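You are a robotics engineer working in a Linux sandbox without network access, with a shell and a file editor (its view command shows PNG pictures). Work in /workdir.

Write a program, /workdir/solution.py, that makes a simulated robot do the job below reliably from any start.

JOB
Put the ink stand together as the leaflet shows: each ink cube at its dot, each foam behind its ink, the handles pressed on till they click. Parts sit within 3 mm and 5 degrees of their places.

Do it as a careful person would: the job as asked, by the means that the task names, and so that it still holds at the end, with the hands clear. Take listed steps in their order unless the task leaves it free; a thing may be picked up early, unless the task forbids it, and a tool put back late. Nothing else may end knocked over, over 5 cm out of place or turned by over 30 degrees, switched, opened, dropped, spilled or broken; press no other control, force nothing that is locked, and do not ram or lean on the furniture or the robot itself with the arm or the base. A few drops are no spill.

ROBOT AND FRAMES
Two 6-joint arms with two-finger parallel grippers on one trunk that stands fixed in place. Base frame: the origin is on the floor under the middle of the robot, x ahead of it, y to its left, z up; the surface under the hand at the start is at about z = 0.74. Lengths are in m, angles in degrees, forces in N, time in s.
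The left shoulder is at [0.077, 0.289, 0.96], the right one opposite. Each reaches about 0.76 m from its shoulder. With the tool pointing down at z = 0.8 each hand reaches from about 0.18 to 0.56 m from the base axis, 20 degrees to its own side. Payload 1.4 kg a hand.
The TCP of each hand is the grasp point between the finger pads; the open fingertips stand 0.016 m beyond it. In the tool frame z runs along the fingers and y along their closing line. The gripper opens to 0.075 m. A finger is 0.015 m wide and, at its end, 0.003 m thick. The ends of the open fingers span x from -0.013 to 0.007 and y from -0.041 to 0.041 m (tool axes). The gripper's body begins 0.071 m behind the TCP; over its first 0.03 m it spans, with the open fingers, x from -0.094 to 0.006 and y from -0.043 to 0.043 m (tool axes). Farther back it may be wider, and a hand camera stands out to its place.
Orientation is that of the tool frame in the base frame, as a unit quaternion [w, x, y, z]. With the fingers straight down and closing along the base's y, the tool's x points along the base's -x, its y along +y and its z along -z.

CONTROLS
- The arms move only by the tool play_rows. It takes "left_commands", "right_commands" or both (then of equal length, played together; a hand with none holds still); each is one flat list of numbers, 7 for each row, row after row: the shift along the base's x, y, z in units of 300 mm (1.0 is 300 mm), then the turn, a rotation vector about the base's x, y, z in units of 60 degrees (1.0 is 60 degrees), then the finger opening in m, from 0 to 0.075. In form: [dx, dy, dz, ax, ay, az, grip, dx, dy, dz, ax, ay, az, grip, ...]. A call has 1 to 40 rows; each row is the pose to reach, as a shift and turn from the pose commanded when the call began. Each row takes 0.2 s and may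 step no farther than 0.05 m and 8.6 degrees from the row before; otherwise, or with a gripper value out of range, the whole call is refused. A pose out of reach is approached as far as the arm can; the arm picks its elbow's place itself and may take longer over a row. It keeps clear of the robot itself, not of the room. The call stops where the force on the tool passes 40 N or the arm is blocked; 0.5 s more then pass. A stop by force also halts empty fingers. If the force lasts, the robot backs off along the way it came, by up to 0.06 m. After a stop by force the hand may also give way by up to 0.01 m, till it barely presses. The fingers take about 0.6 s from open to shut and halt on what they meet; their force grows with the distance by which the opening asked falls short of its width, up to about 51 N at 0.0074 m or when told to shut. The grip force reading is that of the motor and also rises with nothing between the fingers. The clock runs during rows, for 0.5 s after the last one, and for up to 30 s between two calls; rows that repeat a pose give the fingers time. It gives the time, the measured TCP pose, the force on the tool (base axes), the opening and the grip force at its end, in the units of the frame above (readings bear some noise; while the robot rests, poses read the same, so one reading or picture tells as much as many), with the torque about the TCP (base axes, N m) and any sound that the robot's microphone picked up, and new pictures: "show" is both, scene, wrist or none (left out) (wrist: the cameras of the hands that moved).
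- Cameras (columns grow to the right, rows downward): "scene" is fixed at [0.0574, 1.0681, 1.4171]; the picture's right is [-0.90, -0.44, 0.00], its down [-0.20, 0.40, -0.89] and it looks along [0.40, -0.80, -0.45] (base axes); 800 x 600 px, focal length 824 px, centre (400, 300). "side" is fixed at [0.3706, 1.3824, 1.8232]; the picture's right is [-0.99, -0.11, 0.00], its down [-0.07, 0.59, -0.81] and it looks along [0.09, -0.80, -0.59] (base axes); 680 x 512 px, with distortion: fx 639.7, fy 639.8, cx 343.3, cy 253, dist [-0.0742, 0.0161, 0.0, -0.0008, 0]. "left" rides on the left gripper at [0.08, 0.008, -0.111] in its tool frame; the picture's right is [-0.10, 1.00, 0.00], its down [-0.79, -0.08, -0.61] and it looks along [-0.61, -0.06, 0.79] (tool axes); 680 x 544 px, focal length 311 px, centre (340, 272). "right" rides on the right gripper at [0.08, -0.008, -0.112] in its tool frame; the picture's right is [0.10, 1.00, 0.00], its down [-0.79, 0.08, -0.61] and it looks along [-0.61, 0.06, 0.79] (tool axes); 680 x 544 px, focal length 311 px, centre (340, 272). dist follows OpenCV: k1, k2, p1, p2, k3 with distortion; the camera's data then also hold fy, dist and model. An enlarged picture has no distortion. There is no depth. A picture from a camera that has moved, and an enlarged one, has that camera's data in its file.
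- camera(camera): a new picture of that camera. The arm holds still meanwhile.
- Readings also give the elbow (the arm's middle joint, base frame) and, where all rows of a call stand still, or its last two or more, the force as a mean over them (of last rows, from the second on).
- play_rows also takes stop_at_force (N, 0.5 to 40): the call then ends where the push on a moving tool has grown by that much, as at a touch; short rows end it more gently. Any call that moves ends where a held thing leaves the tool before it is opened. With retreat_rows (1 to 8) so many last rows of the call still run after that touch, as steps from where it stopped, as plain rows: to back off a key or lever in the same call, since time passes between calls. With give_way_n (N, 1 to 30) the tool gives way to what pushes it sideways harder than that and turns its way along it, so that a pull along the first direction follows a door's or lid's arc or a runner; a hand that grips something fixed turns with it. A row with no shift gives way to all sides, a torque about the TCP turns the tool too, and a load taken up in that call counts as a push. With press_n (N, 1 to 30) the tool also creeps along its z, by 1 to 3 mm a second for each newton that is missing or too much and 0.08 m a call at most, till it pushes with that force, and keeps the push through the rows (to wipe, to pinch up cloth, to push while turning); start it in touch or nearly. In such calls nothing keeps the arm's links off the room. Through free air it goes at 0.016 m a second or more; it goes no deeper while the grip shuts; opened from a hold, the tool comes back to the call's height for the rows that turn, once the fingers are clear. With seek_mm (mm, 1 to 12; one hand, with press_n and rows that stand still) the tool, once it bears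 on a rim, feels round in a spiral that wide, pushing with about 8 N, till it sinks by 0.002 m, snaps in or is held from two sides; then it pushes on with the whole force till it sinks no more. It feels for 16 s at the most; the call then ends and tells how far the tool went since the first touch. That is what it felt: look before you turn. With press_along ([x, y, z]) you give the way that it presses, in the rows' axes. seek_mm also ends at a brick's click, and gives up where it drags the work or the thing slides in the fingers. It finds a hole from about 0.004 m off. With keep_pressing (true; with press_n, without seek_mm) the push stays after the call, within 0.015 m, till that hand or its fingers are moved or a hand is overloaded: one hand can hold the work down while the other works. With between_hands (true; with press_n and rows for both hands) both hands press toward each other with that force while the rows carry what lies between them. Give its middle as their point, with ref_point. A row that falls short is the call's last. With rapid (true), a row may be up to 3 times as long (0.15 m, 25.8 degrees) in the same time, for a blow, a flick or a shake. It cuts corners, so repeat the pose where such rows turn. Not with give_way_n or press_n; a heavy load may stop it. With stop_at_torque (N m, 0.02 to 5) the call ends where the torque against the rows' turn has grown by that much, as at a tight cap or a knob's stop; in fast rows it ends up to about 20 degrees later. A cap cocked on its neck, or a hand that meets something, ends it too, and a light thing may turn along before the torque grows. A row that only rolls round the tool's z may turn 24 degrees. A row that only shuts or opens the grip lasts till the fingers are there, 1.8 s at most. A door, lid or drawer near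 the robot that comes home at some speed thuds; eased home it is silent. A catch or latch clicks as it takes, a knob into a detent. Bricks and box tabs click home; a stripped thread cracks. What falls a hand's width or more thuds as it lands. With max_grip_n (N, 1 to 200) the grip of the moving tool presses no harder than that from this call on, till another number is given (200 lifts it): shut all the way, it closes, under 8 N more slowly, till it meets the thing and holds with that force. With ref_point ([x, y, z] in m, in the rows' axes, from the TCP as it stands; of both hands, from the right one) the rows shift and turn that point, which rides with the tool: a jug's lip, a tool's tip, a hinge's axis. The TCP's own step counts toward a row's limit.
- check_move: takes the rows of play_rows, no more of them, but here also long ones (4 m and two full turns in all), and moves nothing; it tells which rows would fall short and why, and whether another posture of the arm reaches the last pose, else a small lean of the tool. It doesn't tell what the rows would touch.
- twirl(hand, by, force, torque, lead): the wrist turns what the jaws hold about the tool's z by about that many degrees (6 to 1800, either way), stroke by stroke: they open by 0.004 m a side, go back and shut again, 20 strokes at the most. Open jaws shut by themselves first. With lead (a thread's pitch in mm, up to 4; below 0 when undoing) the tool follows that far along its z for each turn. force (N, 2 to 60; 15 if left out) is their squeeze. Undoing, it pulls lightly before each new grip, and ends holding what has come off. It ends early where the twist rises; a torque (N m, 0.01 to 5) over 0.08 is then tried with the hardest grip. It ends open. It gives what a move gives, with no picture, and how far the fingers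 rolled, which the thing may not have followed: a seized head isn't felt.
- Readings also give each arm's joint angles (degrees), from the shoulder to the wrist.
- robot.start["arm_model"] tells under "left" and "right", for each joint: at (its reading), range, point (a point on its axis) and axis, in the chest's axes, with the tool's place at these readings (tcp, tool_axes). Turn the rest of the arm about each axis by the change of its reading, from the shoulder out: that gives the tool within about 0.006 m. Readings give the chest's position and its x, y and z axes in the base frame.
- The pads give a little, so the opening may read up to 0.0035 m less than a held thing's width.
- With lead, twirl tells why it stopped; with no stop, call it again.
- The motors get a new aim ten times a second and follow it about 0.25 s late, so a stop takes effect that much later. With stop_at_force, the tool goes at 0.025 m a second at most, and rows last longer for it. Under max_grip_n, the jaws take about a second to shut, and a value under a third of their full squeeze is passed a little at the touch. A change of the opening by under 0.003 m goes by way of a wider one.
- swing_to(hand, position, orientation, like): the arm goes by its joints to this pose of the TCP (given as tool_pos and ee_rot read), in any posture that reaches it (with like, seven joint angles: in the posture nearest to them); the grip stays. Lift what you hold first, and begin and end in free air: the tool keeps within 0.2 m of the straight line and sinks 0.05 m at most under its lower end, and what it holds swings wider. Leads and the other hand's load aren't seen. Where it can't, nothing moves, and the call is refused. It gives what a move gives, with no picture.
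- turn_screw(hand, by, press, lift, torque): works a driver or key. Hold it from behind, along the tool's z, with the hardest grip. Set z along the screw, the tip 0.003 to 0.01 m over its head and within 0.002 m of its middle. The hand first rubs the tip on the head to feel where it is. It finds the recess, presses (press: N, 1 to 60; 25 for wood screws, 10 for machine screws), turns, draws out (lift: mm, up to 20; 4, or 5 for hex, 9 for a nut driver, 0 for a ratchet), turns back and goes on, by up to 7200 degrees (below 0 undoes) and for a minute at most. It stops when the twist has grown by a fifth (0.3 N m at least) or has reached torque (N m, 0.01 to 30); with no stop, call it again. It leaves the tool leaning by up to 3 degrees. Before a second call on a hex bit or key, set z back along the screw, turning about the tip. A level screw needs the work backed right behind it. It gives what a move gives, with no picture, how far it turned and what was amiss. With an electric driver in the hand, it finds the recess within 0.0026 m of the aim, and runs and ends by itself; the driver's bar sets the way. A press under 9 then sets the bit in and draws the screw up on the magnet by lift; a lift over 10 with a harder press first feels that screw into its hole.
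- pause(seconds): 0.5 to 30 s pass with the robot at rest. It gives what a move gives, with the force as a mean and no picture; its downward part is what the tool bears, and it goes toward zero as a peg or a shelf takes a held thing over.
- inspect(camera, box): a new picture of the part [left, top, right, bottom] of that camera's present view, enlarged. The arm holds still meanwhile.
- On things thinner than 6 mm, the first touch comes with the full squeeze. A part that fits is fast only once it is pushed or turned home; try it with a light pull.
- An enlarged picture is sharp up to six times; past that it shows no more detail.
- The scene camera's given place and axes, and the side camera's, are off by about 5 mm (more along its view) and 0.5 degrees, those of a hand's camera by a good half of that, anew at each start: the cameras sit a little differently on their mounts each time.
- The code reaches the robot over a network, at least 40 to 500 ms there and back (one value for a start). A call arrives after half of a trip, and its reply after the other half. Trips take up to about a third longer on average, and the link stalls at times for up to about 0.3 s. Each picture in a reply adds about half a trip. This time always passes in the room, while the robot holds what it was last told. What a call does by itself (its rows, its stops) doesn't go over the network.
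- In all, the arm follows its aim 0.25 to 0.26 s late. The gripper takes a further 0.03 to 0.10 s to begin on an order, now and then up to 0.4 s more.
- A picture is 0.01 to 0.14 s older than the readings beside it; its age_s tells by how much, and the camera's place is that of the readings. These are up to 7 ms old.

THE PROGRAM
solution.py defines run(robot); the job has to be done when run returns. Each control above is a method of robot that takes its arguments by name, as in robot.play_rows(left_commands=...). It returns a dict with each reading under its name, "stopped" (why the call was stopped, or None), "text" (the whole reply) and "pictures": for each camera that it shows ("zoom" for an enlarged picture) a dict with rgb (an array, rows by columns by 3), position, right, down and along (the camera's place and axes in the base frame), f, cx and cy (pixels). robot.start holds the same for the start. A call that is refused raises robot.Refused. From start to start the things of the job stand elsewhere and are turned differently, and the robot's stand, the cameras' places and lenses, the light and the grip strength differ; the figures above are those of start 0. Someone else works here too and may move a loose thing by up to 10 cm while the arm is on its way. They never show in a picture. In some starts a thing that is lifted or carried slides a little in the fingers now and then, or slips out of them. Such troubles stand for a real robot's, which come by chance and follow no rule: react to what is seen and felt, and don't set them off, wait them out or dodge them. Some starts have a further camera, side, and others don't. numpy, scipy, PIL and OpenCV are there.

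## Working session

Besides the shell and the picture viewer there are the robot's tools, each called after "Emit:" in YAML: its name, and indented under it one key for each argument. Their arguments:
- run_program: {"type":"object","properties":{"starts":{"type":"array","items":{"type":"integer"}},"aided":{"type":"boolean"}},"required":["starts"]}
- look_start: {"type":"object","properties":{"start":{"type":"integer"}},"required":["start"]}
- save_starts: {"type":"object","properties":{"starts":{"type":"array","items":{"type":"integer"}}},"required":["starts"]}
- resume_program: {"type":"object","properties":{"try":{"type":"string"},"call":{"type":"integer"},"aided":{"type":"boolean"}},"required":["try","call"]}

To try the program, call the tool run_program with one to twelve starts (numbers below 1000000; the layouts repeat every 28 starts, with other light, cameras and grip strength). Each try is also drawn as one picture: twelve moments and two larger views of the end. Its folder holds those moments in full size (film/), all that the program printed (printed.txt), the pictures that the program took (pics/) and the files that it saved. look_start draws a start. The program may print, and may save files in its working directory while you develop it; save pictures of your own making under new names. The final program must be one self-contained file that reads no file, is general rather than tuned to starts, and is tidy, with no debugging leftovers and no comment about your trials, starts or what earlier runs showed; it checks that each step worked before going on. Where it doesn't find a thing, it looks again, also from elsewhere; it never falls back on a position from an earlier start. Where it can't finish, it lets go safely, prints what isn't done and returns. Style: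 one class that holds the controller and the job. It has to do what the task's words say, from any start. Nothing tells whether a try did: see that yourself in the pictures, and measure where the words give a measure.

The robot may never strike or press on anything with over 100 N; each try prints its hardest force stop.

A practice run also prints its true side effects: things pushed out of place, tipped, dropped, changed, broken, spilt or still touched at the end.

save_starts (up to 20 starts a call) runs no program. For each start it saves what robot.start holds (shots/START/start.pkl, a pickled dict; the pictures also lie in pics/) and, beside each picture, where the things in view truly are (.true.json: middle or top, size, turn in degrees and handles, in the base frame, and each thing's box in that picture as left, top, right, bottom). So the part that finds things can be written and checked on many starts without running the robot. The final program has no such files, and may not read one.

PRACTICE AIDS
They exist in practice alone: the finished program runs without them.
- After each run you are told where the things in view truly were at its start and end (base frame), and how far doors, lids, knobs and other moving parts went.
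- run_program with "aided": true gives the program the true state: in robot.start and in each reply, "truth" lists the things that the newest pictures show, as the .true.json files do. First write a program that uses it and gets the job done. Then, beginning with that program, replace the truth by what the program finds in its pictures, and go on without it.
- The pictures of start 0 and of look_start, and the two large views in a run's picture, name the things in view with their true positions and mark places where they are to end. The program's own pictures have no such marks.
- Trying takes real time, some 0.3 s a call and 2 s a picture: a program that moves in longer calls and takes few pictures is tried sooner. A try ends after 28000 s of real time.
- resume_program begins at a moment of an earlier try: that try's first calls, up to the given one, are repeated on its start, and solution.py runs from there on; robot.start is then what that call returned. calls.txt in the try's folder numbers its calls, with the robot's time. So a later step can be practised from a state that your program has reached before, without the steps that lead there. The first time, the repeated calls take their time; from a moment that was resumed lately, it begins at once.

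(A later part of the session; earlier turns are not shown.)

```bash
cd /workdir/dev; cat fit.py
```

```text
from geo import *


def edge_maps(view, blur):
    """For eight directions, how near each pixel lies to an edge that runs that way (0 to 1)."""
    if blur in view.maps:
        return view.maps[blur]
    smooth = cv2.GaussianBlur(view.smooth, (0, 0), 0.8)
    level = smooth.mean(2) + 25
    gx, gy = (cv2.Sobel(smooth, cv2.CV_32F, *order) / 8 for order in ((1, 0), (0, 1)))
    xx, xy, yy = (gx * gx).sum(2), (gx * gy).sum(2), (gy * gy).sum(2)
    maps = []
    for angle in np.arange(8) * np.pi / 8:
        c, s = float(np.cos(angle)), float(np.sin(angle))
        across = np.sqrt(np.maximum(c * c * xx + 2 * c * s * xy + s * s * yy, 0))
        along = np.sqrt(np.maximum(s * s * xx - 2 * c * s * xy + c * c * yy, 0))
        power = np.maximum(across - 1.2 * along, 0) / level
        power = power ** 2 / (power ** 2 + 0.04 ** 2)
        if blur > 1:
            power = cv2.dilate(power, np.ones((2 * (blur // 2) + 1,) * 2))
        maps.append(cv2.GaussianBlur(power, (0, 0), 0.3 + blur / 2))
    view.maps[blur] = np.pad(np.array(maps), ((0, 0), (1, 1), (1, 1)))
    return view.maps[blur]


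def edge_score(maps, pixel, normal):
    """Mean edge evidence of sets of samples; the last but one axis runs over a set."""
    way = np.round(np.arctan2(normal[..., 1], normal[..., 0]) * 8 / np.pi).astype(int) % 8
    column = np.clip(np.round(pixel[..., 0]).astype(int) + 1, 0, maps.shape[2] - 1)
    row = np.clip(np.round(pixel[..., 1]).astype(int) + 1, 0, maps.shape[1] - 1)
    return maps[way, row, column].mean(-1)


def thinned(length, count):
    """Indices of about count samples that lie evenly along the outline in the picture."""
    run = np.cumsum(np.minimum(length, 12))
    return np.unique(np.searchsorted(run, np.linspace(0, run[-1], count, endpoint=False)))


def rough_cameras(view, camera, rows, swing_deg, shift_mm, count):
    """The best few camera poses near this one that lay the outline on the picture's edges."""
    rows, _, normal, length = image_lines(view, camera, rows)
    if len(rows) < 20:
        return []
    pick = thinned(length, 220)
    local, normal = apply(inv(camera), rows[pick, :3]), normal[pick]
    maps = edge_maps(view, 5)
    swing = np.radians(np.arange(-swing_deg, swing_deg + 0.1, 0.8))
    turns = np.array(list(itertools.product(swing, swing, np.radians([-3, 0, 3]))))
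    matrices = Rotation.from_rotvec(turns).as_matrix().astype(np.float32)
    found = []
    for shift in itertools.product(np.array(shift_mm) * MM, repeat=3):
        seen = (local - shift).astype(np.float32) @ matrices
        score = edge_score(maps, seen[..., :2] / seen[..., 2:] * view.f + view.centre, normal)
        found.append((score.max(), camera @ step_pose(np.r_[shift, turns[score.argmax()]])))
    return [pose for _, pose in sorted(found, key=lambda item: -item[0])[:count]]


def fit(views, camera, bodies, others, loose, reaches):
    """Lay the outlines of bodies on the edges in pictures that were taken from one place.

    loose lists what may move: records with body (an index; None for the camera), axes (the frame
    of its motion), spread (of that motion) and step (the motion to begin with, and the result).
    Bodies that ride go with the camera. Returns the camera, the poses and the support by body.
    """
    for item in loose:
        item.step = item.step.copy()
    prior = np.concatenate([item.spread for item in loose]) ** -2.0
    riding = np.array([body.rides for body in bodies])

    def placed():
        motion = {item.body: item.axes @ step_pose(item.step) @ inv(item.axes) for item in loose}
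        carry = motion.get(None, np.eye(4))
        things = [at_pose(body, (carry if body.rides else np.eye(4)) @ motion.get(i, np.eye(4)) @ body.pose)
                  for i, body in enumerate([*bodies, *others])]
        return carry, things[:len(bodies)], things[len(bodies):]

    for reach in reaches:
        carry, now, blockers = placed()
        eye = carry @ camera
        lines = visible_lines(eye, now, blockers)
        slopes, offsets, strengths, scales, owners = [], [], [], [], []
        for view in views:
            rows, pixel, normal, length = image_lines(view, eye, lines)
            if not len(rows):
                continue
            zoom = np.sqrt(view.f / 311)
            offset, strength = edge_offsets(view, pixel, normal, length, rows[:, 10], round(reach * zoom))
            local = apply(inv(eye), rows[:, :3])
            pull = np.c_[normal, -np.sum(normal * local[:, :2], 1) / local[:, 2]] * view.f / local[:, 2:]
            pull = pull @ eye[:3, :3].T
            owner, columns = rows[:, 11].astype(int), []
            for item in loose:
                if item.body is None:
                    axes, share = carry @ item.axes, -1.0 * ~riding[owner]
                else:
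                    axes = (carry if riding[item.body] else np.eye(4)) @ shifted(
                        item.axes, item.axes[:3, :3] @ item.step[:3])
                    share = 1.0 * (owner == item.body)
                lever = np.cross(rows[:, :3] - axes[:3, 3], pull)
                columns.append(np.c_[pull @ axes[:3, :3], lever @ axes[:3, :3]] * share[:, None])
            slopes.append(np.hstack(columns) / zoom)
            offsets.append(offset / zoom)
            strengths.append(strength)
            scales.append(np.clip(length / 6, 0.2, 1))
            owners.append(owner)
        if not slopes:
            return Record(camera=eye, poses=[b.pose for b in now], seen=np.zeros(len(bodies)),
                          support=np.zeros(len(bodies)), covariance=np.diag(1 / prior))
        slope, offset, strength, scale, owner = (
            np.concatenate(part) for part in (slopes, offsets, strengths, scales, owners))
        trust = strength ** 2 / (strength ** 2 + 0.04 ** 2) * (strength > 0.012)
        state = np.concatenate([item.step for item in loose])
        change = np.zeros(len(state))
        for width in np.array([0.6, 0.45, 0.33, 0.25, 0.25]) * reach:
            miss = offset - (slope @ change)[:, None]
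            merit = trust * np.sqrt(strength) / (1 + (miss / width) ** 2)
            chosen = (np.arange(len(miss)), merit.argmax(1))
            weight = scale * trust[chosen] / (1 + (miss[chosen] / width) ** 2) ** 2 / max(0.7, width) ** 2
            normal_matrix = slope.T @ (slope * weight[:, None]) + np.diag(prior)
            change = np.linalg.solve(normal_matrix, slope.T @ (weight * offset[chosen]) - prior * state)
        for k, item in enumerate(loose):
            item.step += change[6 * k:6 * k + 6]
    miss = offset - (slope @ change)[:, None]
    agrees = np.max(trust * (np.abs(miss) < 0.8), 1) > 0.2
    seen = np.bincount(owner, scale, len(bodies))
    carry, now, _ = placed()
    return Record(camera=carry @ camera, poses=[body.pose for body in now], seen=seen,
                  support=np.bincount(owner, agrees * scale, len(bodies)) / np.maximum(seen, 1e-6),
                  covariance=np.linalg.inv(normal_matrix))


def may_move(body, axes, deviation, step=None):
    return Record(body=body, axes=axes, spread=deviation, step=np.zeros(6) if step is None else step)


def at_pose(item, pose):
    return Record(**{**vars(item), "pose": pose})


def rate_shifts(view, camera, item, others, shifts, blur, count=70):
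    """The edge evidence for a body after each of some short shifts."""
    rows, _, normal, length = image_lines(view, camera, visible_lines(camera, [item], others))
    if length.sum() < 60:
        return np.zeros(len(shifts))
    pick = thinned(length, count)
    local = apply(inv(camera), rows[pick, :3]).astype(np.float32)
    local = local + (shifts @ camera[:3, :3]).astype(np.float32)[:, None]
    pixel = local[..., :2] / np.maximum(local[..., 2:], 1e-3) * np.float32(view.f) + view.centre.astype(np.float32)
    return edge_score(edge_maps(view, blur), pixel, normal[pick])


def grid(first, second, reach, pitch):
    """Shifts that cover a square, spanned by two directions."""
    steps = np.arange(-reach, reach + pitch / 2, pitch)
    return np.array([a * first + b * second for a in steps for b in steps])


def likely_poses(view, camera, item, others, seeds, shifts, blur, count, samples=70):
    """The best few distinct poses of a body among the shifts of some seed poses."""
    rated = []
    for seed in seeds:
        score = rate_shifts(view, camera, at_pose(item, seed), others, shifts, blur, samples)
        rated.append((score.max(), shifted(seed, shifts[score.argmax()])))
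    best = []
    for score, pose in sorted(rated, key=lambda entry: -entry[0]):
        steps = [gap(pose, other) for other in best]
        if score > 0.2 and all(np.linalg.norm(s[:3]) > 6 * MM or np.linalg.norm(s[3:]) > 0.35 for s in steps):
            best.append(pose)
        if len(best) == count:
            break
    return best


def fit_body(views, camera, item, others, deviation, reaches=(5, 3, 2)):
    """Lay one body on the edges in pictures whose camera is known."""
    axes = frame(item.pose[:3, 3])
    result = fit(views, camera, [item], others, [may_move(0, axes, deviation)], reaches)
    return Record(pose=result.poses[0], support=result.support[0], seen=result.seen[0],
                  merit=merit_of(result.support[0], result.seen[0]))


def merit_of(support, seen):
    """The evidence for a pose: outline that shows counts for it, outline that is missing against it."""
    return seen * (support - 0.45)


def colour_at(view, camera, points, others):
    """The median colour at those of some points that are in view; None if too few are."""
    pixel = project(view, camera, points)
    keep = np.all((pixel > 1) & (pixel < np.array(view.rgb.shape[1::-1]) - 2), 1)
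    for item in others:
        back = inv(item.pose)
        for piece in item.shape.solids:
            keep &= ~hidden(apply(back, points), apply(back, camera[:3, 3]), piece.planes, item.blind)
    if keep.mean() < 0.5:
        return None
    return np.median(sample(view.smooth, pixel[None, keep])[0], axis=0)


def hue_of(colour):
    red, green, blue = colour
    return np.degrees(np.arctan2(np.sqrt(3) * (green - blue), 2 * red - green - blue)) % 360


def is_inky(colour):
    """Whether a colour lies between green and blue, unlike the wood and the table."""
    return colour is not None and (colour[1:].max() - colour[0]) / (colour.max() + 10) > 0.17
```

```bash
cd /workdir/dev; cat model.py
```

```text
from fit import *


# ---------------------------------------------------------------- the kit, as the leaflet shows it (mm)

TABLE = 0.74
BOARD_TOP = TABLE + 9 * MM
BASE_TOP = BOARD_TOP + 22 * MM
ROW = (-60, 0, 60)
SIDES = (-102, 102)
POCKET_X, POCKET_DEPTH, DOT_X, SLOT_X = -32, 10, -60, 35
TENON, SHOULDER, BAR_HEIGHT, WELL_DEPTH, FOAM_HEIGHT = 12, 57, 12, 5, 15
# Where the board's holders and rests carry the tall and the long parts.
HOMES = {"upright": [(-2, 200, -20), (-2, 280, -20)], "bar": [(113, 232, -12)]}


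def foam_shape(scale=1.0):
    radius, half = 15.85 * scale, FOAM_HEIGHT / 2
    return turned([(radius, half * (1 - scale)), (radius, half * (1 + scale))], [(0, 1)], sharp=(0, 1))


# The base and the board have their origin in the top of the base's middle, the parts in their foot.
SHAPES = {
    "base": joined(
        block((0, 0, -11), (140, 240, 22), tone=1, pitch=5),
        *[square_rim((POCKET_X, y, 0), 16.8, 16.8) for y in ROW],
        *[square_rim((SLOT_X, y, 0), 15.5, 6.5) for y in SIDES],
        shape([circle((DOT_X, y, 0.1), 7.1, (0, 1), (0, 1), pitch=2) for y in ROW])),
    "board": block((73, 0, -26.5), (310, 720, 9), radius=1.5, pitch=12),
    "stops": joined(
        *[block((x, y, -15), (70, 32, 14)) for x, y, _ in HOMES["upright"]],
        *[block((113, 232 + y, -17), (70, 8, 10)) for y in (-70, 70)],
        *[shape(solids=block((x, 0, -17.5), (8.5, 80, 9)).solids) for x in (-76.2, 76.2)],
        *[shape(solids=block((0, y, -17.5), (70, 8.5, 9)).solids) for y in (-126.2, 126.2)]),
    "cube": joined(
        block((0, 0, 6.5), (32, 32, 13), 2.0), block((0, 0, 17.5), (32, 32, 9), 2.0),
        shape([circle((0, 0, 22.1), radius, (0, 1), (0, 1), pitch=2) for radius in (5.9, 9.1)])),
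    "upright": joined(
        block((0, 0, 34.5), (50, 12, 45), 0.9),
        block((0, 0, 6.5), (30, 12, 13), 0.9), block((0, 0, 62.5), (30, 12, 13), 0.9)),
    "bar": joined(
        block((0, 0, 6), (54, 240, BAR_HEIGHT), tone=1, pitch=4),
        *[square_rim((0, y, BAR_HEIGHT), 15.5, 6.6) for y in SIDES],
        shape([circle((0, y, BAR_HEIGHT), 17.2, (0, 1), (-1, 0), tone=-1) for y in ROW])),
    "foam": foam_shape(),
    "handle": turned([(15, 0), (15, 9), (13.5, 11), (5.6, 11.01), (5.6, 16), (7, 19), (6.1, 21.6),
                      (10.2, 37.2), (10.2, 56.3), (7.5, 63)], [(0, 2), (3, 6), (6, 9)]),
}


def finger_shape(side):
    """One finger in the tool's axes, with its inner face at y = 0."""
    def at(*points):
        return np.array(points, float) * (1, side, 1)

    tip = at(*[(x, y, 16.3) for x in (-4, 6.5) for y in (0, 3)])
    knee = at(*[(x, y, -7) for x in (-24, 6.5) for y in (0, 7.3)])
    root = at(*[(x, y, z) for x, z in ((-60, -48), (6.5, -48), (6.5, -71), (-94, -71)) for y in (0, 24)])
    outer = [at((6.5, 3.53, 13), (6.5, 6.75, -5)), at((6.5, 7.88, -11), (6.5, 19.26, -38))]
    inner = [at((-6.32, 0, 12), (-15.22, 0, 2)), at((-18.11, 0, -2), (-31.39, 0, -24))]
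    edges = [line(*ends, X, side * Y, tone=1, pitch=2) for ends in outer]
    edges += [line(*ends, -side * Y, unit(Z - X), tone=1, pitch=2) for ends in inner]
    edges += [line(*at((6.5, 0.7, 16), (6.5, 2.5, 16)), X, Z, tone=1, pitch=0.6)]
    return shape(edges, solids=[solid(np.vstack([tip, knee])), solid(np.vstack([knee, root]))])


FINGERS = {side: finger_shape(side) for side in (-1, 1)}
PALM = shape(solids=block((-44, 0, -130), (104, 100, 146)).solids)
HAND_CAMERA = shape(solids=block((58, 0, -120), (100, 50, 44)).solids)


def body(kind, pose, blind=0.5 * MM, rides=False):
    return Record(kind=kind, shape=SHAPES[kind], pose=pose, blind=blind, rides=rides)


def gripper(tool, opening):
    """The two fingers and the palm."""
    fingers = [Record(shape=FINGERS[side], pose=tool @ frame(side * opening / 2 * Y), blind=2.0 * MM, rides=True)
               for side in (-1, 1)]
    return [*fingers, Record(shape=PALM, pose=tool, blind=2.0 * MM, rides=True)]


def placed_solids(bodies):
    """The convex solids of bodies in the outer frame: corners, planes and a bounding box each."""
    out = []
    for item in bodies:
        for piece in item.shape.solids:
            points, normals = apply(item.pose, piece.points), piece.planes[:, :3] @ item.pose[:3, :3].T
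            out.append(Record(points=points, normals=normals, low=points.min(0), high=points.max(0),
                              levels=piece.planes[:, 3] - normals @ item.pose[:3, 3]))
    return out


def clearance(firsts, seconds, enough=0.03):
    """A lower bound of the distance between two sets of placed solids, up to enough."""
    least = enough
    if not seconds:
        return least
    low, high = np.array([b.low for b in seconds]), np.array([b.high for b in seconds])
    for a in firsts:
        boxes = np.maximum(low - a.high, a.low - high).max(1)
        for index in np.flatnonzero(boxes < least):
            b = seconds[index]
            least = min(least, max(boxes[index], (b.points @ a.normals.T + a.levels).min(0).max(),
                                   (a.points @ b.normals.T + b.levels).min(0).max()))
    return least


# ---------------------------------------------------------------- arms

def arm_geometry(model, chest):
    """Lengths, joint zeros and ranges of an arm, from the robot's own model of it."""
    used = [0, 1, 3, 4, 5, 6]
    point, axis = np.array(model["point"])[used] + chest, unit(np.array(model["axis"])[used])
    tool = frame(np.array(model["tcp"]) + chest)
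    tool[:3, :3] = Rotation.from_matrix(np.array(model["tool_axes"]).T).as_matrix()
    wrist = point[5] + axis[5] * np.dot(point[4] - point[5], axis[5])
    upper, fore, link = np.linalg.norm(np.diff([*point[1:4], wrist], axis=0), axis=1)
    arm = Record(foot=np.r_[point[0, :2], point[1, 2]], offset=np.linalg.norm((point[1] - point[0])[:2]),
                 upper=upper, fore=fore, link=link, wrist=apply(inv(tool), wrist), zero=np.zeros(6),
                 sign=np.ones(6), limits=np.array(model["range"], float)[used])
    arm.sign = np.sign(np.sum(posture(arm, tool).jacobian[3:].T * axis, 1))
    arm.zero = np.array(model["at"])[used] - posture(arm, tool).joints
    arm.limits[2, 0] = arm.zero[2] + LEAST_BEND
    return arm


LEAST_BEND = 24.0
STIFFNESS = np.array([80, 80, 110, 60, 10, 10])


def posture(arm, tool):
    """Joint angles for a tool pose, their least distance from a limit, and the Jacobian."""
    wrist, along = apply(tool, arm.wrist), tool[:3, 2]
    out = unit((wrist - arm.foot) * (1, 1, 0))
    side = np.array([-out[1], out[0], 0])
    link = unit(along - np.dot(along, side) * side)
    shoulder, knuckle = arm.foot + arm.offset * out, wrist - arm.link * link
    span = knuckle - shoulder
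    cosine = (span @ span - arm.upper ** 2 - arm.fore ** 2) / (2 * arm.upper * arm.fore)
    bend = np.arccos(np.clip(cosine, -1, 1))
    rise = np.arctan2(span @ out, span[2]) - np.arctan2(arm.fore * np.sin(bend),
                                                        arm.upper + arm.fore * np.cos(bend))
    elbow = shoulder + arm.upper * (np.sin(rise) * out + np.cos(rise) * Z)
    hinge = np.dot(link, out) * Z - link[2] * out
    angles = [-np.arctan2(out[1], out[0]), rise, bend, np.arctan2(link @ out, link[2]) % (2 * np.pi) - rise - bend,
              np.arcsin(np.clip(along @ side, -1, 1)), np.arctan2(-tool[:3, 1] @ hinge, -tool[:3, 0] @ hinge)]
    joints = np.degrees(angles) * arm.sign + arm.zero
    margin = np.minimum(joints - arm.limits[:, 0], arm.limits[:, 1] - joints).min() - 100 * max(cosine - 1, 0)
    axes = np.array([-Z, side, side, side, hinge, -along]) * arm.sign[:, None]
    levers = tool[:3, 3] - np.array([arm.foot, shoulder, elbow, knuckle, wrist, wrist])
    return Record(joints=joints, margin=margin, side=side, jacobian=np.c_[np.cross(axes, levers), axes].T)


def tool_at(arm, joints):
    turn, rise, bend, nod, tilt, roll = (joints - arm.zero) * arm.sign
    return (frame(arm.foot, -turn) @ frame(arm.offset * X, 0, rise) @ frame(arm.upper * Z, 0, bend)
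            @ frame(arm.fore * Z, 0, nod) @ frame(arm.link * Z, 0, 0, -tilt) @ frame(yaw=-roll) @ frame(-arm.wrist))


def within_reach(arm, tool, margin=8.0):
    """The pose, leaning as much farther outward as the arm needs to reach it with a margin."""
    outward = np.r_[0, 0, 0, -posture(arm, tool).side]
    options = [moved(tool, outward * np.radians(lean)) for lean in range(0, 50, 2)]
    return max(options, key=lambda pose: min(posture(arm, pose).margin, margin))


def eased(between, pace):
    """Poses between(0 < part <= 1) that start and end gently, at most pace m apart."""
    marks = [between(part) for part in np.linspace(0, 1, 9)]
    steps = np.array([gap(a, b) for a, b in zip(marks, marks[1:])])
    longest = max(np.linalg.norm(steps[:, :3], axis=1).max(), 0.27 * np.linalg.norm(steps[:, 3:], axis=1).max())
    count = int(np.ceil(1.5 * 8 * longest / pace + 1e-6))
    parts = np.arange(1, count + 1) / count
    return [between(part) for part in parts ** 2 * (3 - 2 * parts)]


def straight(start, end, pace=0.03):
    step = gap(start, end)
    return eased(lambda part: moved(start, part * step), pace)


def swung(arm, start, end, pace=0.034):
    first, last = posture(arm, start).joints, posture(arm, end).joints
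    return eased(lambda part: tool_at(arm, first + part * (last - first)), pace)[:-1] + [end]


def distance(first, second):
    """How far apart two poses are, counting a turn as the way of a point 0.15 m off."""
    step = gap(first, second)
    return np.linalg.norm(np.r_[step[:3], 0.15 * step[3:]])


def error_terms(arm, tool):
    """How each likely cause of error puts the tool off its reading, by one standard deviation.

    The causes are the joints' zeros, their sag, the seat of the hand and the seat of the arm.
    """
    jacobian = posture(arm, tool).jacobian
    hand = np.kron(np.eye(2), tool[:3, :3])
    seat = np.eye(6)
    seat[:3, 3:] = np.cross(np.eye(3), tool[:3, 3] - arm.foot).T
    return np.hstack([jacobian * np.radians(2), jacobian * jacobian[2] * np.radians(2),
                      hand * spread(6, 2.5), seat * spread((15, 15, 6), 1.2)])


def yielding(arm, tool, point):
    """How the tool gives way while a point on it is pushed up by a unit length."""
    jacobian, lever = posture(arm, tool).jacobian, tool[:3, :3] @ point
    step = jacobian @ (jacobian.T @ np.r_[Z, np.cross(lever, Z)] / STIFFNESS)
    return step / (step[:3] + np.cross(step[3:], lever))[2]


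def pointing(position, yaw=0.0, lean=0.0):
    """A tool pose with the fingers down, leaning by so many degrees toward the yaw's direction."""
    return frame(position, yaw, 180 - lean)
```

```bash
cd /workdir/dev; sed -n 1,340p job.py
```

```text
from model import *


# ---------------------------------------------------------------- the job

OPEN = 0.075
ROW_UNITS = np.r_[[0.3] * 3, [np.radians(60)] * 3]
PAD = np.array([-1, 0, 10]) * MM
LEVEL = spread((0.6, 0.6, 0.01), (0.01, 0.01, 0.8))
ASKEW = spread(0.8, 1.5)
IN_HAND = spread((1.0, 0.4, 1.0), (0.7, 2.0, 0.7))
MODEL_NOISE = spread(0.8, 0.15)

# width: between the fingers; depth: how far down the fingers reach; room: free play at each side
# when they open; squeeze: the grip force; sink: how deep the part goes into its seat;
# turns: the yaws at which the part looks the same.
PARTS = {
    "cube": Record(width=32, height=22, depth=13.5, room=8, squeeze=25, sink=POCKET_DEPTH, turns=range(0, 360, 90)),
    "upright": Record(width=12, height=69, depth=30, room=10, squeeze=40, sink=TENON, turns=(0, 180)),
    "bar": Record(width=54, height=12, depth=18, room=10, squeeze=40, sink=TENON, turns=(0, 180)),
    "foam": Record(width=32, height=15, depth=10.5, room=8, squeeze=6, sink=WELL_DEPTH, turns=range(0, 360, 15)),
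    "handle": Record(width=20, height=63, depth=25, room=9, squeeze=40, sink=0, turns=range(0, 360, 15)),
}
COUNTS = {"bar": 1, "upright": 2, "cube": 3, "foam": 3, "handle": 3}
COLOUR_SPOTS = {"cube": (12, 22), "foam": (11, 15), "handle": (4, 63), "upright": (3, 69), "bar": (24, 12)}


VIEWPOINTS = [(0.03, -0.16), (0.03, 0.16), (0.08, -0.24), (0.05, 0.24), (-0.06, -0.22), (-0.06, 0.22), (-0.1, 0), (0.1, 0)]


class Trouble(Exception):
    """A step has not worked out."""


def ring(centre, radius):
    angle = np.arange(16) * np.pi / 8
    return (np.array(centre) + radius * np.c_[np.cos(angle), np.sin(angle), 0 * angle]) * MM


def unspun(item, pose):
    """A new pose for a thing; a round one keeps its turn about its own axis."""
    return pose @ frame(yaw=yaw_of(inv(pose) @ item.pose)) if item.kind in ("foam", "handle") else pose


class InkStandJob:
    """Drives the two arms and puts the ink stand together."""

    def __init__(self, robot):
        self.robot = robot
        self.state = dict(robot.start)
        self.arms = [self.make_arm(hand) for hand in ("right", "left")]
        self.base = self.board = None
        self.fixtures, self.parts, self.dots = [], [], [None] * 3

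    # ------------------------------------------------------------ the arms

    def make_arm(self, hand):
        arm = arm_geometry(self.state["arm_model"][hand], np.array(self.state["chest position"]))
        arm.hand, arm.held, arm.sightings, arm.sag = hand, None, [], np.zeros(6)
        arm.aim, arm.grip = self.reading(arm), min(self.opening(arm), OPEN)
        arm.mount = inv(arm.aim) @ make_view(self.state["pictures"][hand]).told
        arm.causes, arm.doubt = np.zeros(24), np.eye(24)
        return arm

    def call(self, control, **arguments):
        reply = getattr(self.robot, control)(**arguments)
        self.state.update(reply)
        return reply

    def reading(self, arm):
        pose = frame(self.state[f"{arm.hand}_tool_pos"])
        pose[:3, :3] = Rotation.from_quat(np.roll(self.state[f"{arm.hand}_ee_rot"], -1)).as_matrix()
        return pose

    def opening(self, arm):
        return self.state[f"{arm.hand}_opening"]

    def error_at(self, arm, read):
        """How far the tool truly lies from where it is read, as learnt from the pictures so far."""
        error = error_terms(arm, read) @ arm.causes
        if arm.sightings:
            last = arm.sightings[-1]
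            error += (last.error - last.terms @ arm.causes) * np.exp(-(distance(read, last.read) / 0.1) ** 2)
        return error

    def doubt_at(self, arm, read):
        terms = error_terms(arm, read)
        return np.sqrt(np.diag(terms @ arm.doubt @ terms.T) + MODEL_NOISE ** 2)

    def learn(self, arm, read, tool, covariance):
        arm.sightings = [s for s in arm.sightings if distance(s.read, read) > 0.02]
        arm.sightings.append(Record(read=read, error=gap(read, tool), terms=error_terms(arm, read),
                                    weight=1 / (np.diag(covariance) + MODEL_NOISE ** 2)))
        arm.doubt = np.linalg.inv(np.eye(24) + sum(s.terms.T * s.weight @ s.terms for s in arm.sightings))
        arm.causes = arm.doubt @ sum(s.terms.T @ (s.weight * s.error) for s in arm.sightings)

    def true_for(self, arm, read):
        return moved(read, self.error_at(arm, read))

    def read_for(self, arm, tool, rounds=3):
        read = tool
        for _ in range(rounds):
            read = moved(tool, -self.error_at(arm, read))
        return read

    def tool(self, arm):
        return self.true_for(arm, self.reading(arm))

    def play(self, arm, aims, **options):
        """Send the arm through these commanded poses."""
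        for first in range(0, len(aims), 40):
            chunk = aims[first:first + 40]
            rows = [np.r_[gap(arm.aim, aim) / ROW_UNITS, arm.grip] for aim in chunk]
            reply = self.call("play_rows", **{f"{arm.hand}_commands": np.ravel(rows).tolist()}, **options)
            arm.aim = chunk[-1]
            if reply["stopped"] or "out of reach" in reply["text"]:
                arm.aim = self.reading(arm)
                raise Trouble(f"the {arm.hand} arm was stopped: {reply['stopped'] or 'out of reach'}")
        return reply

    def set_grip(self, arm, opening, **options):
        arm.grip = float(np.clip(opening, 0, OPEN))
        return self.play(arm, [arm.aim], **options)

    def move(self, arm, tool, pace=0.02):
        """Go straight to a pose that is near."""
        aim = moved(self.read_for(arm, tool), arm.sag)
        return self.play(arm, straight(arm.aim, aim, pace) + [aim])

    def come_down(self, arm, tool, point, tolerance, tries):
        """Lower the hand to a pose, again and again till the soft joints bring a point down true."""
        for attempt in range(tries):
            aim = moved(self.read_for(arm, tool), arm.sag)
            above = shifted(aim, 9 * MM * Z)
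            self.play(arm, straight(arm.aim, above, 0.015) + straight(above, aim, 0.005) + [aim])
            arm.sag += (gap(self.reading(arm), arm.aim) - arm.sag) * (0.8 if attempt == 0 else 0.5)
            miss = apply(tool, point) - apply(self.tool(arm), point)
            self.note("miss", np.r_[miss.ravel()[:3], gap(self.tool(arm), tool)[3:]])
            if np.abs(miss * (1, 1, 0.3)).max() < tolerance * (1 + 0.15 * attempt):
                return

    def hand_solids(self, arm, tool, opening, grasp=None, part=None):
        pieces = [*gripper(tool, opening), Record(shape=HAND_CAMERA, pose=tool)]
        return placed_solids(pieces + ([at_pose(part, tool @ grasp)] if part else []))

    def obstacles(self, *left_out):
        held = [arm.held for arm in self.arms]
        return placed_solids([item for item in self.fixtures + self.parts
                              if all(item is not other for other in (*left_out, *held))])

    def travel(self, arm, goal):
        """Go to a pose by the lowest way that clears everything."""
        obstacles, part = self.obstacles(), arm.held
        opening = max(arm.grip, self.opening(arm))

        def room(read):
            solids = self.hand_solids(arm, self.true_for(arm, read), opening, part and part.grasp, part)
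            return clearance(solids, obstacles)

        start, end = arm.aim, moved(self.read_for(arm, goal), arm.sag)
        if posture(arm, end).margin < 0:
            raise Trouble(f"the {arm.hand} arm can't reach its goal")
        wanted = min(14 * MM, room(start) - 2 * MM, room(end) - 2 * MM)
        for height in min(start[2, 3], end[2, 3]) + np.arange(0, 0.24, 0.02):
            up, over = (within_reach(arm, shifted(pose, (height - pose[2, 3]) * Z)) if height > pose[2, 3] else pose
                        for pose in (start, end))
            across = swung(arm, up, over)
            if all(room(pose) > wanted for pose in across):
                break
        self.play(arm, straight(start, up) + across + straight(over, end, 0.02) + [end])
        arm.sag = (arm.sag + gap(self.reading(arm), arm.aim)) / 2

    def park(self, arm):
        self.travel(arm, self.true_for(arm, pointing((0.27, 1.1 * arm.foot[1], 0.95))))

    def make_way_for(self, arm):
        for other in self.arms:
            if other is not arm and np.hypot(*(other.aim[:2, 3] - (0.27, 1.1 * other.foot[1]))) > 0.03:
                self.park(other)

    # ------------------------------------------------------------ seeing

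    def pictures(self, arm, spots=()):
        """The hand camera's picture, and an enlarged one of each spot (a point and a radius)."""
        views = [make_view(self.call("camera", camera=arm.hand)["pictures"][arm.hand])]
        camera, size = self.tool(arm) @ arm.mount, np.array(views[0].rgb.shape[1::-1])
        for point, radius in spots:
            half = size * np.clip(radius * views[0].f / np.linalg.norm(point - camera[:3, 3]) / size[1], 0.1, 0.3)
            centre = np.clip(project(views[0], camera, point), half, size - half)
            box = [int(round(value)) for value in (*(centre - half), *(centre + half))]
            views.append(make_view(self.call("inspect", camera=arm.hand, box=box)["pictures"]["zoom"]))
        return views

    def calibrate(self, arm):
        """Find how the camera sits on the hand, from where the open fingers show."""
        views = self.pictures(arm, [(self.tool(arm)[:3, 3], 42 * MM)])
        fingers = [Record(**{**vars(finger), "rides": False}) for finger in gripper(np.eye(4), self.opening(arm))[:2]]
        starts = [np.r_[shift, 0, 0, 0] * MM for shift in [(0, 0, 0), *(3 * np.eye(3)), *(-3 * np.eye(3))]]
        best = max((fit(views, arm.mount, fingers, [], [may_move(None, arm.mount, spread(5, 0.1), start)], (8, 5, 3, 2))
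                    for start in starts), key=lambda result: result.support.min())
        if best.support.min() > 0.55:
            arm.mount = best.camera
        return best.support.min() > 0.55

    def find_camera(self, arm, view, things, hand):
        """Where the hand truly is, as a step from where it is thought to be; None if unclear."""
        tool, doubt = self.tool(arm), self.doubt_at(arm, self.reading(arm))
        camera, axes = tool @ arm.mount, frame(tool[:3, 3])

        def refined(guess, reaches):
            loose = may_move(None, axes, doubt, gap(tool, guess @ inv(arm.mount)))
            result = fit([view], camera, things, hand, [loose], reaches)
            return np.sum(result.support * result.seen) / max(result.seen.sum(), 40), loose.step

        found = [refined(camera, (6, 4, 3, 2))]
        if found[0][0] < 0.7:
            swing = np.clip(3 * np.degrees(doubt[3:].max()), 2.4, 9.6)
            shifts = (-24, -12, 0, 12, 24) if doubt[:3].max() > 8 * MM else (-5, 0, 5)
            guesses = rough_cameras(view, camera, visible_lines(camera, things, hand), swing, shifts, 4)
            found += [refined(guess, (8, 5, 3, 2)) for guess in guesses]
        support, step = max(found, key=lambda entry: entry[0])
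        return step if support > 0.5 else None

    def look(self, arm, spots=()):
        """Take a picture, and bring the places of the hand and of all in view up to date."""
        views = self.pictures(arm, spots)
        read, tool, part = self.reading(arm), self.tool(arm), arm.held
        resting = [item for item in self.fixtures + self.parts if all(item is not a.held for a in self.arms)]

        def hand_at(pose):
            if part:
                part.pose = pose @ part.grasp
            return gripper(pose, self.opening(arm))

        step = self.find_camera(arm, views[0], resting, hand_at(tool) + [part] * bool(part))
        if step is None:
            raise Trouble(f"the {arm.hand} camera doesn't show the stand")
        sight = Record(views=views, camera=moved(tool, step) @ arm.mount, hand=hand_at(moved(tool, step)))
        things = resting + [part] * bool(part)
        self.follow_parts(sight, things, arm)
        hand = hand_at(tool)
        loose = [may_move(None, frame(tool[:3, 3]), self.doubt_at(arm, read), step)]
        for index, item in enumerate(things):
            if item is part:
                loose.append(may_move(index, shifted(tool, tool[:3, :3] @ PAD), item.doubt))
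            elif item.doubt is not None:
                loose.append(may_move(index, frame(item.pose[:3, 3]), item.doubt))
        result = fit(views, tool @ arm.mount, things, hand, loose, (3, 2, 2))
        tool = result.camera @ inv(arm.mount)
        self.learn(arm, read, tool, result.covariance[:6, :6])
        for item, pose, seen, support in zip(things, result.poses, result.seen, result.support):
            item.shown = seen > 8 and support > 0.5
            item.seen, item.support = seen, support
            if item.shown and item.doubt is not None:
                item.pose, item.lost = unspun(item, pose), False
        sight.camera, sight.hand = result.camera, gripper(tool, self.opening(arm))
        if part:
            part.pose = part.pose if part.shown else tool @ part.grasp
            part.grasp = inv(tool) @ part.pose
        return sight

    def blockers(self, sight, *left_out):
        return sight.hand + [item for item in self.fixtures + self.parts
                             if not item.lost and all(item is not other for other in left_out)]

    def follow_parts(self, sight, things, arm):
        """Search the picture for the parts that aren't where they were thought to be."""
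        check = fit(sight.views[:1], sight.camera, things, sight.hand, [may_move(None, sight.camera, spread(0.01, 0.01))], (2,))
        for item, seen, support in zip(things, check.seen, check.support):
            if item.kind not in PARTS or item.placed or seen < 12 or support > 0.6:
                continue
            others, tool = self.blockers(sight, item), sight.camera @ inv(arm.mount)
            if item is arm.held:
                pivot = shifted(tool, tool[:3, :3] @ PAD)
                seeds = [pivot @ frame(pitch=pitch) @ inv(pivot) @ item.pose for pitch in range(-24, 25, 4)]
                shifts, deviation = grid(tool[:3, 0], tool[:3, 2], 12 * MM, 1.0 * MM), spread(1.5, 3)
            else:
                seeds = [item.pose @ frame(yaw=yaw) for yaw in (-8, 0, 8)]
                shifts, deviation = grid(X, Y, 12 * MM, 1.0 * MM), spread((3, 3, 0.01), (0.01, 0.01, 5))
            guesses = likely_poses(sight.views[0], sight.camera, item, others, seeds, shifts, 3, 3)
            fits = [fit_body(sight.views, sight.camera, at_pose(item, pose), others, deviation)
                    for pose in [item.pose, *guesses]]
            best, doubt = max(fits, key=lambda result: result.merit), item.doubt
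            if best.support < 0.6 and item is not arm.held:
                seeds = [shifted(item.pose, lift * MM * Z) @ frame(pitch=pitch, roll=roll)
                         for lift in (2, 6) for pitch in (-14, 0, 14) for roll in (-14, 0, 14)]
                guesses = likely_poses(sight.views[0], sight.camera, item, others, seeds, shifts, 3, 4)
                fits = [fit_body(sight.views, sight.camera, at_pose(item, pose), others, spread(3, 6)) for pose in guesses]
                tilted = max([best, *fits], key=lambda result: result.merit)
                if tilted.support > best.support + 0.15:
                    best, doubt = tilted, ASKEW
            if best.support > max(0.55, support + 0.1) and best.merit > merit_of(support, seen) + 3:
                item.pose, item.doubt = unspun(item, best.pose), doubt
                if item is arm.held:
                    item.grasp = inv(tool) @ item.pose
            elif support < 0.35 and seen > 20 and not item.lost and item is not arm.held:
                item.lost = True
                self.find_again(sight, item)

    def find_again(self, sight, part):
        """Search a picture for a part that was lost."""
        found = self.spot(sight, part.kind, 3, anywhere=True)
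        if is_inky(part.colour):
            found = [item for item in found if abs(hue_of(item.colour) - hue_of(part.colour)) < 22]
        if found:
            part.pose, part.lost = found[0].pose, False

    def height_under(self, point):
        for item, half in ((self.base, (70, 120)), (self.board, (155, 360))):
            if np.all(np.abs(apply(inv(item.pose), point) / MM - (73 * (item is self.board), 0, 0))[:2] < half):
                return BASE_TOP if item is self.base else BOARD_TOP
        return TABLE

    def colour_of(self, sight, item):
        radius, height = COLOUR_SPOTS[item.kind]
        points = apply(item.pose, ring((0, 0, height + 2), radius) - 2 * MM * Z)
        return colour_at(sight.views[0], sight.camera, points, self.blockers(sight, item))

    def confirmed(self, sight, kind, guesses, count, least=0.68):
        """Those guessed poses at which a part of this kind shows that isn't known yet."""
        model, others, found = body(kind, np.eye(4)), self.blockers(sight), []
        for pose in guesses:
            result = fit_body(sight.views, sight.camera, at_pose(model, pose), others, spread((5, 5, 0.01), (0.01, 0.01, 8)))
            item = at_pose(model, result.pose)
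            item.colour, item.support, item.seen = self.colour_of(sight, item), result.support, result.seen
            if result.support > least and result.seen > 12 and is_inky(item.colour) == (kind in ("cube", "foam")):
                found.append(item)
        kept = []
        for item in sorted(found, key=lambda entry: -entry.support):
            known = [other for other in self.parts if not other.lost] + kept
            if clearance(placed_solids([item]), placed_solids(known)) > -3 * MM:
                kept.append(item)
        return kept[:count]

    def spot(self, sight, kind, count, anywhere=False):
        """Parts of a kind that stand in the picture and aren't known yet, the surest first."""
        if kind in HOMES and not anywhere:
            homes = [self.board.pose @ frame(np.array(home) * MM) for home in HOMES[kind]]
            return self.confirmed(sight, kind, homes, count, 0.4)
        yaws = {"cube": range(0, 90, 15), "upright": range(0, 180, 10), "bar": range(0, 180, 5)}.get(kind, [0])
```

```bash
cd /workdir/dev; sed -n 340,670p job.py
```

```text
        yaws = {"cube": range(0, 90, 15), "upright": range(0, 180, 10), "bar": range(0, 180, 5)}.get(kind, [0])
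        view, model = sight.views[0], body(kind, np.eye(4))
        cells = apply(self.board.pose, grid(X, Y, 0.4, 0.05) + (0.073, 0, 0))
        pixels = project(view, sight.camera, cells)
        near = np.linalg.norm(cells - sight.camera[:3, 3], axis=1) < 0.45
        cells = cells[near & np.all((pixels > -20) & (pixels < np.array(view.rgb.shape[1::-1]) + 20), 1)]
        seeds = [frame((x, y, self.height_under((x, y, 0))), yaw_of(self.board.pose) + yaw)
                 for x, y, _ in cells if 0.25 < x < 0.72 for yaw in yaws]
        guesses = likely_poses(view, sight.camera, model, sight.hand, seeds, grid(X, Y, 26 * MM, 2 * MM), 3, 4 * count + 6)
        for pose in guesses:
            pose[2, 3] = self.height_under(pose[:3, 3])
        return self.confirmed(sight, kind, guesses, count)

    def add(self, item, doubt):
        item.doubt, item.lost, item.shown, item.placed = doubt, False, False, False
        (self.parts if item.kind in PARTS else self.fixtures).append(item)
        return item

    def find_stand(self, view, camera):
        kit = Record(shape=joined(SHAPES["base"], SHAPES["board"]), blind=0, rides=False)
        seeds = [frame((x, y, BASE_TOP), yaw) for x in (0.42, 0.58) for y in (-0.24, -0.08, 0.08, 0.24)
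                 for yaw in range(-36, 37, 4)]
        fits = [fit_body([view], camera, at_pose(kit, pose), [], spread((20, 20, 5), (0.7, 0.7, 4)), (8, 5, 3, 2))
                for pose in likely_poses(view, camera, kit, [], seeds, grid(X, Y, 0.08, 0.006), 5, 4, 160)]
        best = max(fits, key=lambda result: result.support, default=None)
        return frame((*best.pose[:2, 3], BASE_TOP), yaw_of(best.pose)) if best and best.support > 0.6 else None

    def view_pose(self, arm, point, reach=0.32, yaw=0.0):
        """A tool pose whose camera sees a point from so far off, clear of the fingers."""
        sight_line = np.array([-np.sin(np.radians(16)), 0, np.cos(np.radians(16))])
        back = frame(-reach * sight_line - arm.mount[:3, 3])
        options = [pointing(point, yaw, lean) @ back for lean in range(14, 50, 3)]
        return max(options, key=lambda tool: min(posture(arm, self.read_for(arm, tool)).margin, 8))

    def survey(self):
        view = make_view(self.state["pictures"]["scene"])
        pose = self.find_stand(view, view.told)
        if pose is None:
            raise Trouble("the base wasn't found")
        self.board = self.add(body("board", pose, -2 * MM), None)
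        self.base = self.add(body("base", pose.copy()), spread((0.5, 0.5, 0.01), (0.01, 0.01, 0.2)))
        self.add(body("stops", pose.copy(), 0), None)
        for number, (x, y) in enumerate(VIEWPOINTS):
            point = apply(self.board.pose, (x, y, 0))
            arm = self.arms[int(y > 0)] if number < 2 else min(self.arms, key=lambda a: np.linalg.norm(a.foot - point))
            self.make_way_for(arm)
            self.travel(arm, self.view_pose(arm, point, 0.32 if number < 2 else 0.27))
            if number < 2:
                self.calibrate(arm)
            sight = self.look(arm)
            for kind, count in COUNTS.items():
                missing = count - sum(part.kind == kind for part in self.parts)
                for item in self.spot(sight, kind, missing) if missing else []:
                    self.add(item, LEVEL)
            for index, y in enumerate(ROW):
                points = apply(self.base.pose, ring((DOT_X, y, 0), 3))
                colour = colour_at(sight.views[0], sight.camera, points, sight.hand)
                if is_inky(colour):
                    self.dots[index] = hue_of(colour)
            if number and len(self.parts) == sum(COUNTS.values()) and None not in self.dots:
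                return
        raise Trouble("not all parts were found")

    # ------------------------------------------------------------ planning a grasp

    def effort(self, arm, tool):
        """What it costs the arm to work at a pose; infinite where it can't."""
        if posture(arm, tool).margin < -12 or tool[0, 0] > 0.3:
            return np.inf
        read = self.read_for(arm, tool, 1)
        margin = min(posture(arm, shifted(read, lift * Z)).margin for lift in (0, 0.025))
        return np.inf if margin < 2 else max(0, 12 - margin) ** 2 / 50 + 0.3 * tool[1, 0] ** 2

    def holds(self, part):
        """Tool poses that take hold of a part as it lies, each with its cost."""
        spec, yaw = PARTS[part.kind], yaw_of(part.pose)
        bar = part.kind == "bar"
        for turn, lean, roll, offset in itertools.product(
                spec.turns, range(-30 * bar, 51, 5), range(-12, 13, 3) if bar else [0], range(-60, 61, 20) if bar else [0]):
            tool = frame(yaw=yaw + turn + 90 * bar, roll=roll) @ pointing((0, 0, 0), 0, lean)
            tips = apply(tool, np.array([(x, y * spec.width / 2, 16) for x in (-4, 6.5) for y in (-1, 1)]) * MM)
            position = apply(part.pose, np.array([0, offset, spec.height - spec.depth]) * MM) - apply(tool, PAD)
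            position[2] = part.pose[2, 3] + (spec.height - spec.depth) * MM - tips[:, 2].min()
            yield shifted(tool, position), (lean / (15 if bar else 25)) ** 2 + (roll / 8) ** 2 + (offset / 60) ** 2

    def crowding(self, arm, tool, opening, obstacles):
        room = clearance(self.hand_solids(arm, tool, opening), obstacles, 6 * MM)
        return np.inf if room < 0.5 * MM else (6 * MM - room) / (3 * MM)

    def plan(self, part, target, on=None):
        """The easiest way for one hand to take a part from where it is to a target pose."""
        spec = PARTS[part.kind]
        around, beside = self.obstacles(part), self.obstacles(part, on, *self.fixtures)
        options = [(cost + self.effort(arm, tool), arm, tool) for arm in self.arms for tool, cost in self.holds(part)]
        best = Record(cost=np.inf)
        for cost, arm, tool in sorted(options, key=lambda option: option[0]):
            if cost >= best.cost:
                break
            extra, opening = min((self.crowding(arm, tool, (spec.width + 2 * room) * MM, around) + (spec.room - room) / 4,
                                  (spec.width + 2 * room) * MM) for room in (spec.room, 4))
            for turn in spec.turns if cost + extra < best.cost else []:
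                end = target @ frame(yaw=turn) @ inv(part.pose) @ tool
                total = cost + extra + self.effort(arm, end)
                if total < best.cost:
                    total += self.crowding(arm, end, (spec.width + 12) * MM, beside)
                if total < best.cost:
                    best = Record(cost=total, arm=arm, grasp=inv(tool) @ part.pose, turn=frame(yaw=turn), opening=opening)
        return best

    def stage(self, part):
        """A free place on the table that both hands reach."""
        obstacles = self.obstacles(part, self.board)
        places = [frame((x, y, TABLE), yaw_of(self.board.pose)) for x in (0.35, 0.31) for y in (0, 0.07, -0.07, 0.14, -0.14)]
        place = max(places, key=lambda pose: clearance(placed_solids([at_pose(part, pose)]), obstacles, 0.035))
        return Record(on=self.board, offset=inv(self.board.pose) @ place, sink=0)

    # ------------------------------------------------------------ handling

    def spots_on(self, part):
        return [(apply(part.pose, PARTS[part.kind].height / 2 * MM * Z), 45 * MM)]

    def reachable(self, arm, tool):
        return self.true_for(arm, within_reach(arm, self.read_for(arm, tool), 3.0))

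    def rise(self, arm, height):
        self.move(arm, self.reachable(arm, shifted(self.tool(arm), height * MM * Z)), 0.012)

    def check_hold(self, arm):
        part = arm.held
        if not 0.4 * PARTS[part.kind].width * MM < self.opening(arm) < (PARTS[part.kind].width + 5) * MM:
            raise Trouble(f"the {part.kind} isn't in the hand")

    def take(self, part, plan):
        arm, spec, planned = plan.arm, PARTS[part.kind], part.pose
        self.make_way_for(arm)
        arm.grip = min(plan.opening, OPEN)

        def hold(height=0.0):
            return shifted(part.pose @ inv(plan.grasp), height * MM * Z)

        def look_at_it(*spots):
            self.look(arm, *spots)
            if not part.shown or np.linalg.norm(gap(planned, part.pose)[:3]) > 8 * MM:
                raise Trouble(f"the {part.kind} isn't where it was")

        self.travel(arm, self.reachable(arm, hold(spec.depth + 18)))
        look_at_it(self.spots_on(part))
        self.move(arm, self.reachable(arm, hold(spec.depth + 6)))
        self.move(arm, hold(9))
        look_at_it()
        self.come_down(arm, hold(), PAD, 1.2 * MM, 3)
        self.set_grip(arm, 0, max_grip_n=spec.squeeze)
        self.play(arm, [arm.aim] * 2)
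        part.grasp = inv(self.tool(arm)) @ part.pose
        part.grasp[1, 3] = plan.grasp[1, 3]
        part.rides = True
        arm.held, part.doubt = part, spread((1.0, 0.7, 1.0), (4 if part.kind == "bar" else 1.5, 2.0, 2.0))
        self.check_hold(arm)
        if part.kind == "foam":
            self.allow_for_squash(arm, part)
        self.rise(arm, 28)
        arm.sag = gap(self.reading(arm), arm.aim) * (0.7 if part.kind == "bar" else 0.3)
        self.look_at_load(arm, self.spots_on(part))

    def allow_for_squash(self, arm, foam):
        """A gripped foam looks smaller, which must not be taken for its being farther off."""
        eye, middle = arm.mount[:3, 3], FOAM_HEIGHT / 2 * MM * Z
        known = np.linalg.norm(apply(foam.grasp, middle) - eye)
        foam.doubt = spread((5, 1, 5), 2)
        foam.grasp = shifted(foam.grasp, 3 * MM * unit(apply(foam.grasp, middle) - eye))
        self.look_at_load(arm, self.spots_on(foam))
        sight_line = apply(foam.grasp, middle) - eye
        scale = known / np.linalg.norm(sight_line)
        foam.grasp, foam.shape = shifted(foam.grasp, (scale - 1) * sight_line), foam_shape(scale)
        self.note("scale", f"{scale:.3f}")

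    def look_at_load(self, arm, spots):
        self.check_hold(arm)
        self.look(arm, spots)
        if not arm.held.shown:
            raise Trouble(f"the {arm.held.kind} doesn't show in the hand")
        arm.held.doubt = IN_HAND

    def put(self, part, plan, seat):
        arm = plan.arm

        def target(height):
            return shifted(seat.on.pose @ seat.offset @ plan.turn, height * MM * Z)

        feet = np.array([y * MM * Y for y in (SIDES if part.kind == "bar" else [0])])
        spots = [(point + 10 * MM * Z, 48 * MM) for point in apply(target(seat.sink), feet)]
        self.travel(arm, self.reachable(arm, target(seat.sink + 16) @ inv(part.grasp)))
        self.look_at_load(arm, spots)
        self.move(arm, target(seat.sink + 7) @ inv(part.grasp), 0.01)
        self.look_at_load(arm, spots)
        for attempt in range(8):
            self.come_down(arm, target(seat.sink + 2.5) @ inv(part.grasp), apply(part.grasp, feet), 0.6 * MM,
                           1 if seat.on is self.board else 6)
            if seat.on.kind == "foam":
                self.look_at_load(arm, spots)
                self.note("before", gap(target(0), part.pose))
                if np.hypot(*gap(target(0), part.pose)[:2]) > (1.2 + 0.1 * attempt) * MM:
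                    continue
                if self.press_on(arm):
                    break
            else:
                self.push(arm, seat.sink + 2.5, 3)
                self.look_at_load(arm, spots)
                left = apply(part.pose, feet) - apply(target(0), feet)
                self.note("left", gap(target(0), part.pose))
                if left[:, 2].max() < max(0.65 * seat.sink, 2) * MM:
                    break
            self.move(arm, target(seat.sink + 7) @ inv(part.grasp), 0.008)
            self.look_at_load(arm, spots)
        self.release(arm)
        part.pose = target(0) if seat.sink else frame((*part.pose[:2, 3], target(0)[2, 3]), yaw_of(part.pose))
        self.look(arm, spots)
        self.note("placed", gap(target(0), part.pose))

    def note(self, *words):
        pass

    def push(self, arm, free, beyond):
        """Go down by so many mm, and then bear down by so many more, without sliding off sideways."""
        low = shifted(arm.aim, -free * MM * Z)
        aim = moved(low, -beyond * MM * yielding(arm, low, arm.held.grasp[:3, 3]))
        return self.play(arm, straight(arm.aim, low, 0.005) + straight(low, aim, 0.005) + [aim])

    def press_on(self, arm):
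        """Press a handle on its foam till it clicks."""
        for step in range(8):
            text = self.push(arm, 0 if step else 2.5, 4)["text"]
            self.note("press", gap(self.reading(arm), arm.aim))
            if "snap" in text or "click" in text:
                return True
        return False

    def release(self, arm):
        part = arm.held
        part.pose, part.doubt, part.shape = self.tool(arm) @ part.grasp, LEVEL, SHAPES[part.kind]
        arm.held, arm.sag, part.rides = None, np.zeros(6), False
        self.play(arm, straight(arm.aim, self.reading(arm), 0.01))
        self.set_grip(arm, (PARTS[part.kind].width + 14) * MM, max_grip_n=200)
        self.rise(arm, PARTS[part.kind].depth + 14)

    def recover(self):
        for arm in self.arms:
            if arm.held:
                part = arm.held
                part.pose, part.lost, part.rides, arm.held = self.tool(arm) @ part.grasp, True, False, None
                self.play(arm, [arm.aim] * 3)
                self.note("opening", str(self.opening(arm)))
                self.pictures(arm)
                self.call("camera", camera="scene")
                raise Trouble("stop here")

    def seated(self, part, seat):
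        """Whether a part was last seen in its seat."""
        off = inv(seat.on.pose @ seat.offset) @ part.pose
        period = 360 / len(PARTS[part.kind].turns)
        askew = abs((yaw_of(off) + period / 2) % period - period / 2) * (period >= 90)
        return (not part.lost and np.hypot(*off[:2, 3]) < 2.4 * MM and abs(off[2, 3]) < 2 * MM
                and tilt_of(off) < 4 and askew < 4)

    def search_for(self, part):
        """Look for a lost part where it was last seen, then from elsewhere."""
        middle = self.board.pose[:3, 3]
        places = [part.pose[:3, 3], *(middle + (x, y, 0) for x in (0.02, -0.1, 0.13) for y in (-0.2, 0, 0.2))]
        for place in places:
            arm = min(self.arms, key=lambda a: np.linalg.norm(a.foot - place))
            self.make_way_for(arm)
            arm.grip = OPEN
            self.travel(arm, self.view_pose(arm, np.r_[place[:2], BASE_TOP], 0.25))
            sight = self.look(arm)
            if part.lost:
                self.find_again(sight, part)
            if not part.lost:
                return
        raise Trouble(f"the {part.kind} wasn't found")

    def install(self, part, on, position):
        seat = Record(on=on, offset=frame(np.array(position) * MM), sink=PARTS[part.kind].sink)
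        for _ in range(7):
            try:
                if part.lost:
                    self.search_for(part)
                plan, goal = self.plan(part, on.pose @ seat.offset, on), seat
                if plan.cost > 3.0:
                    stage = self.stage(part)
                    between = self.board.pose @ stage.offset
                    first, second = self.plan(part, between), self.plan(at_pose(part, between), on.pose @ seat.offset, on)
                    if first.cost + second.cost + 2.5 < plan.cost:
                        plan, goal = first, stage
                self.note("plan", plan)
                if plan.cost == np.inf:
                    raise Trouble(f"no hand can take the {part.kind} where it lies")
                self.take(part, plan)
                self.put(part, plan, goal)
                if part.shown and self.seated(part, seat):
                    part.placed = True
                    return
            except Trouble as trouble:
                self.note("TROUBLE", str(trouble))
                self.recover()
        raise Trouble(f"the {part.kind} didn't go into its place")

    def by_colour(self, kind):
        """The parts of a kind in the order of the dots that they belong to."""
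        parts = sorted((part for part in self.parts if part.kind == kind), key=lambda part: hue_of(part.colour))
        return [parts[rank] for rank in np.argsort(np.argsort(self.dots))]

    def run(self):
        self.survey()
        for y, cube in zip(ROW, self.by_colour("cube")):
            self.install(cube, self.base, (POCKET_X, y, -POCKET_DEPTH))
        uprights = sorted((part for part in self.parts if part.kind == "upright"), key=lambda part: part.pose[1, 3])
        for y, upright in zip(SIDES, uprights):
            self.install(upright, self.base, (SLOT_X, y, -TENON))
        bar = next(part for part in self.parts if part.kind == "bar")
        self.install(bar, self.base, (SLOT_X, 0, SHOULDER - TENON))
        foams = self.by_colour("foam")
        for y, foam in zip(ROW[::-1], foams[::-1]):
            self.install(foam, bar, (0, y * np.sign(bar.pose[0, 0]), BAR_HEIGHT - WELL_DEPTH))
        handles = sorted((part for part in self.parts if part.kind == "handle"), key=lambda part: -part.pose[1, 3])
        for foam, handle in zip(foams[::-1], handles):
            self.install(handle, foam, (0, 0, FOAM_HEIGHT))
        for arm in self.arms:
            self.park(arm)
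```

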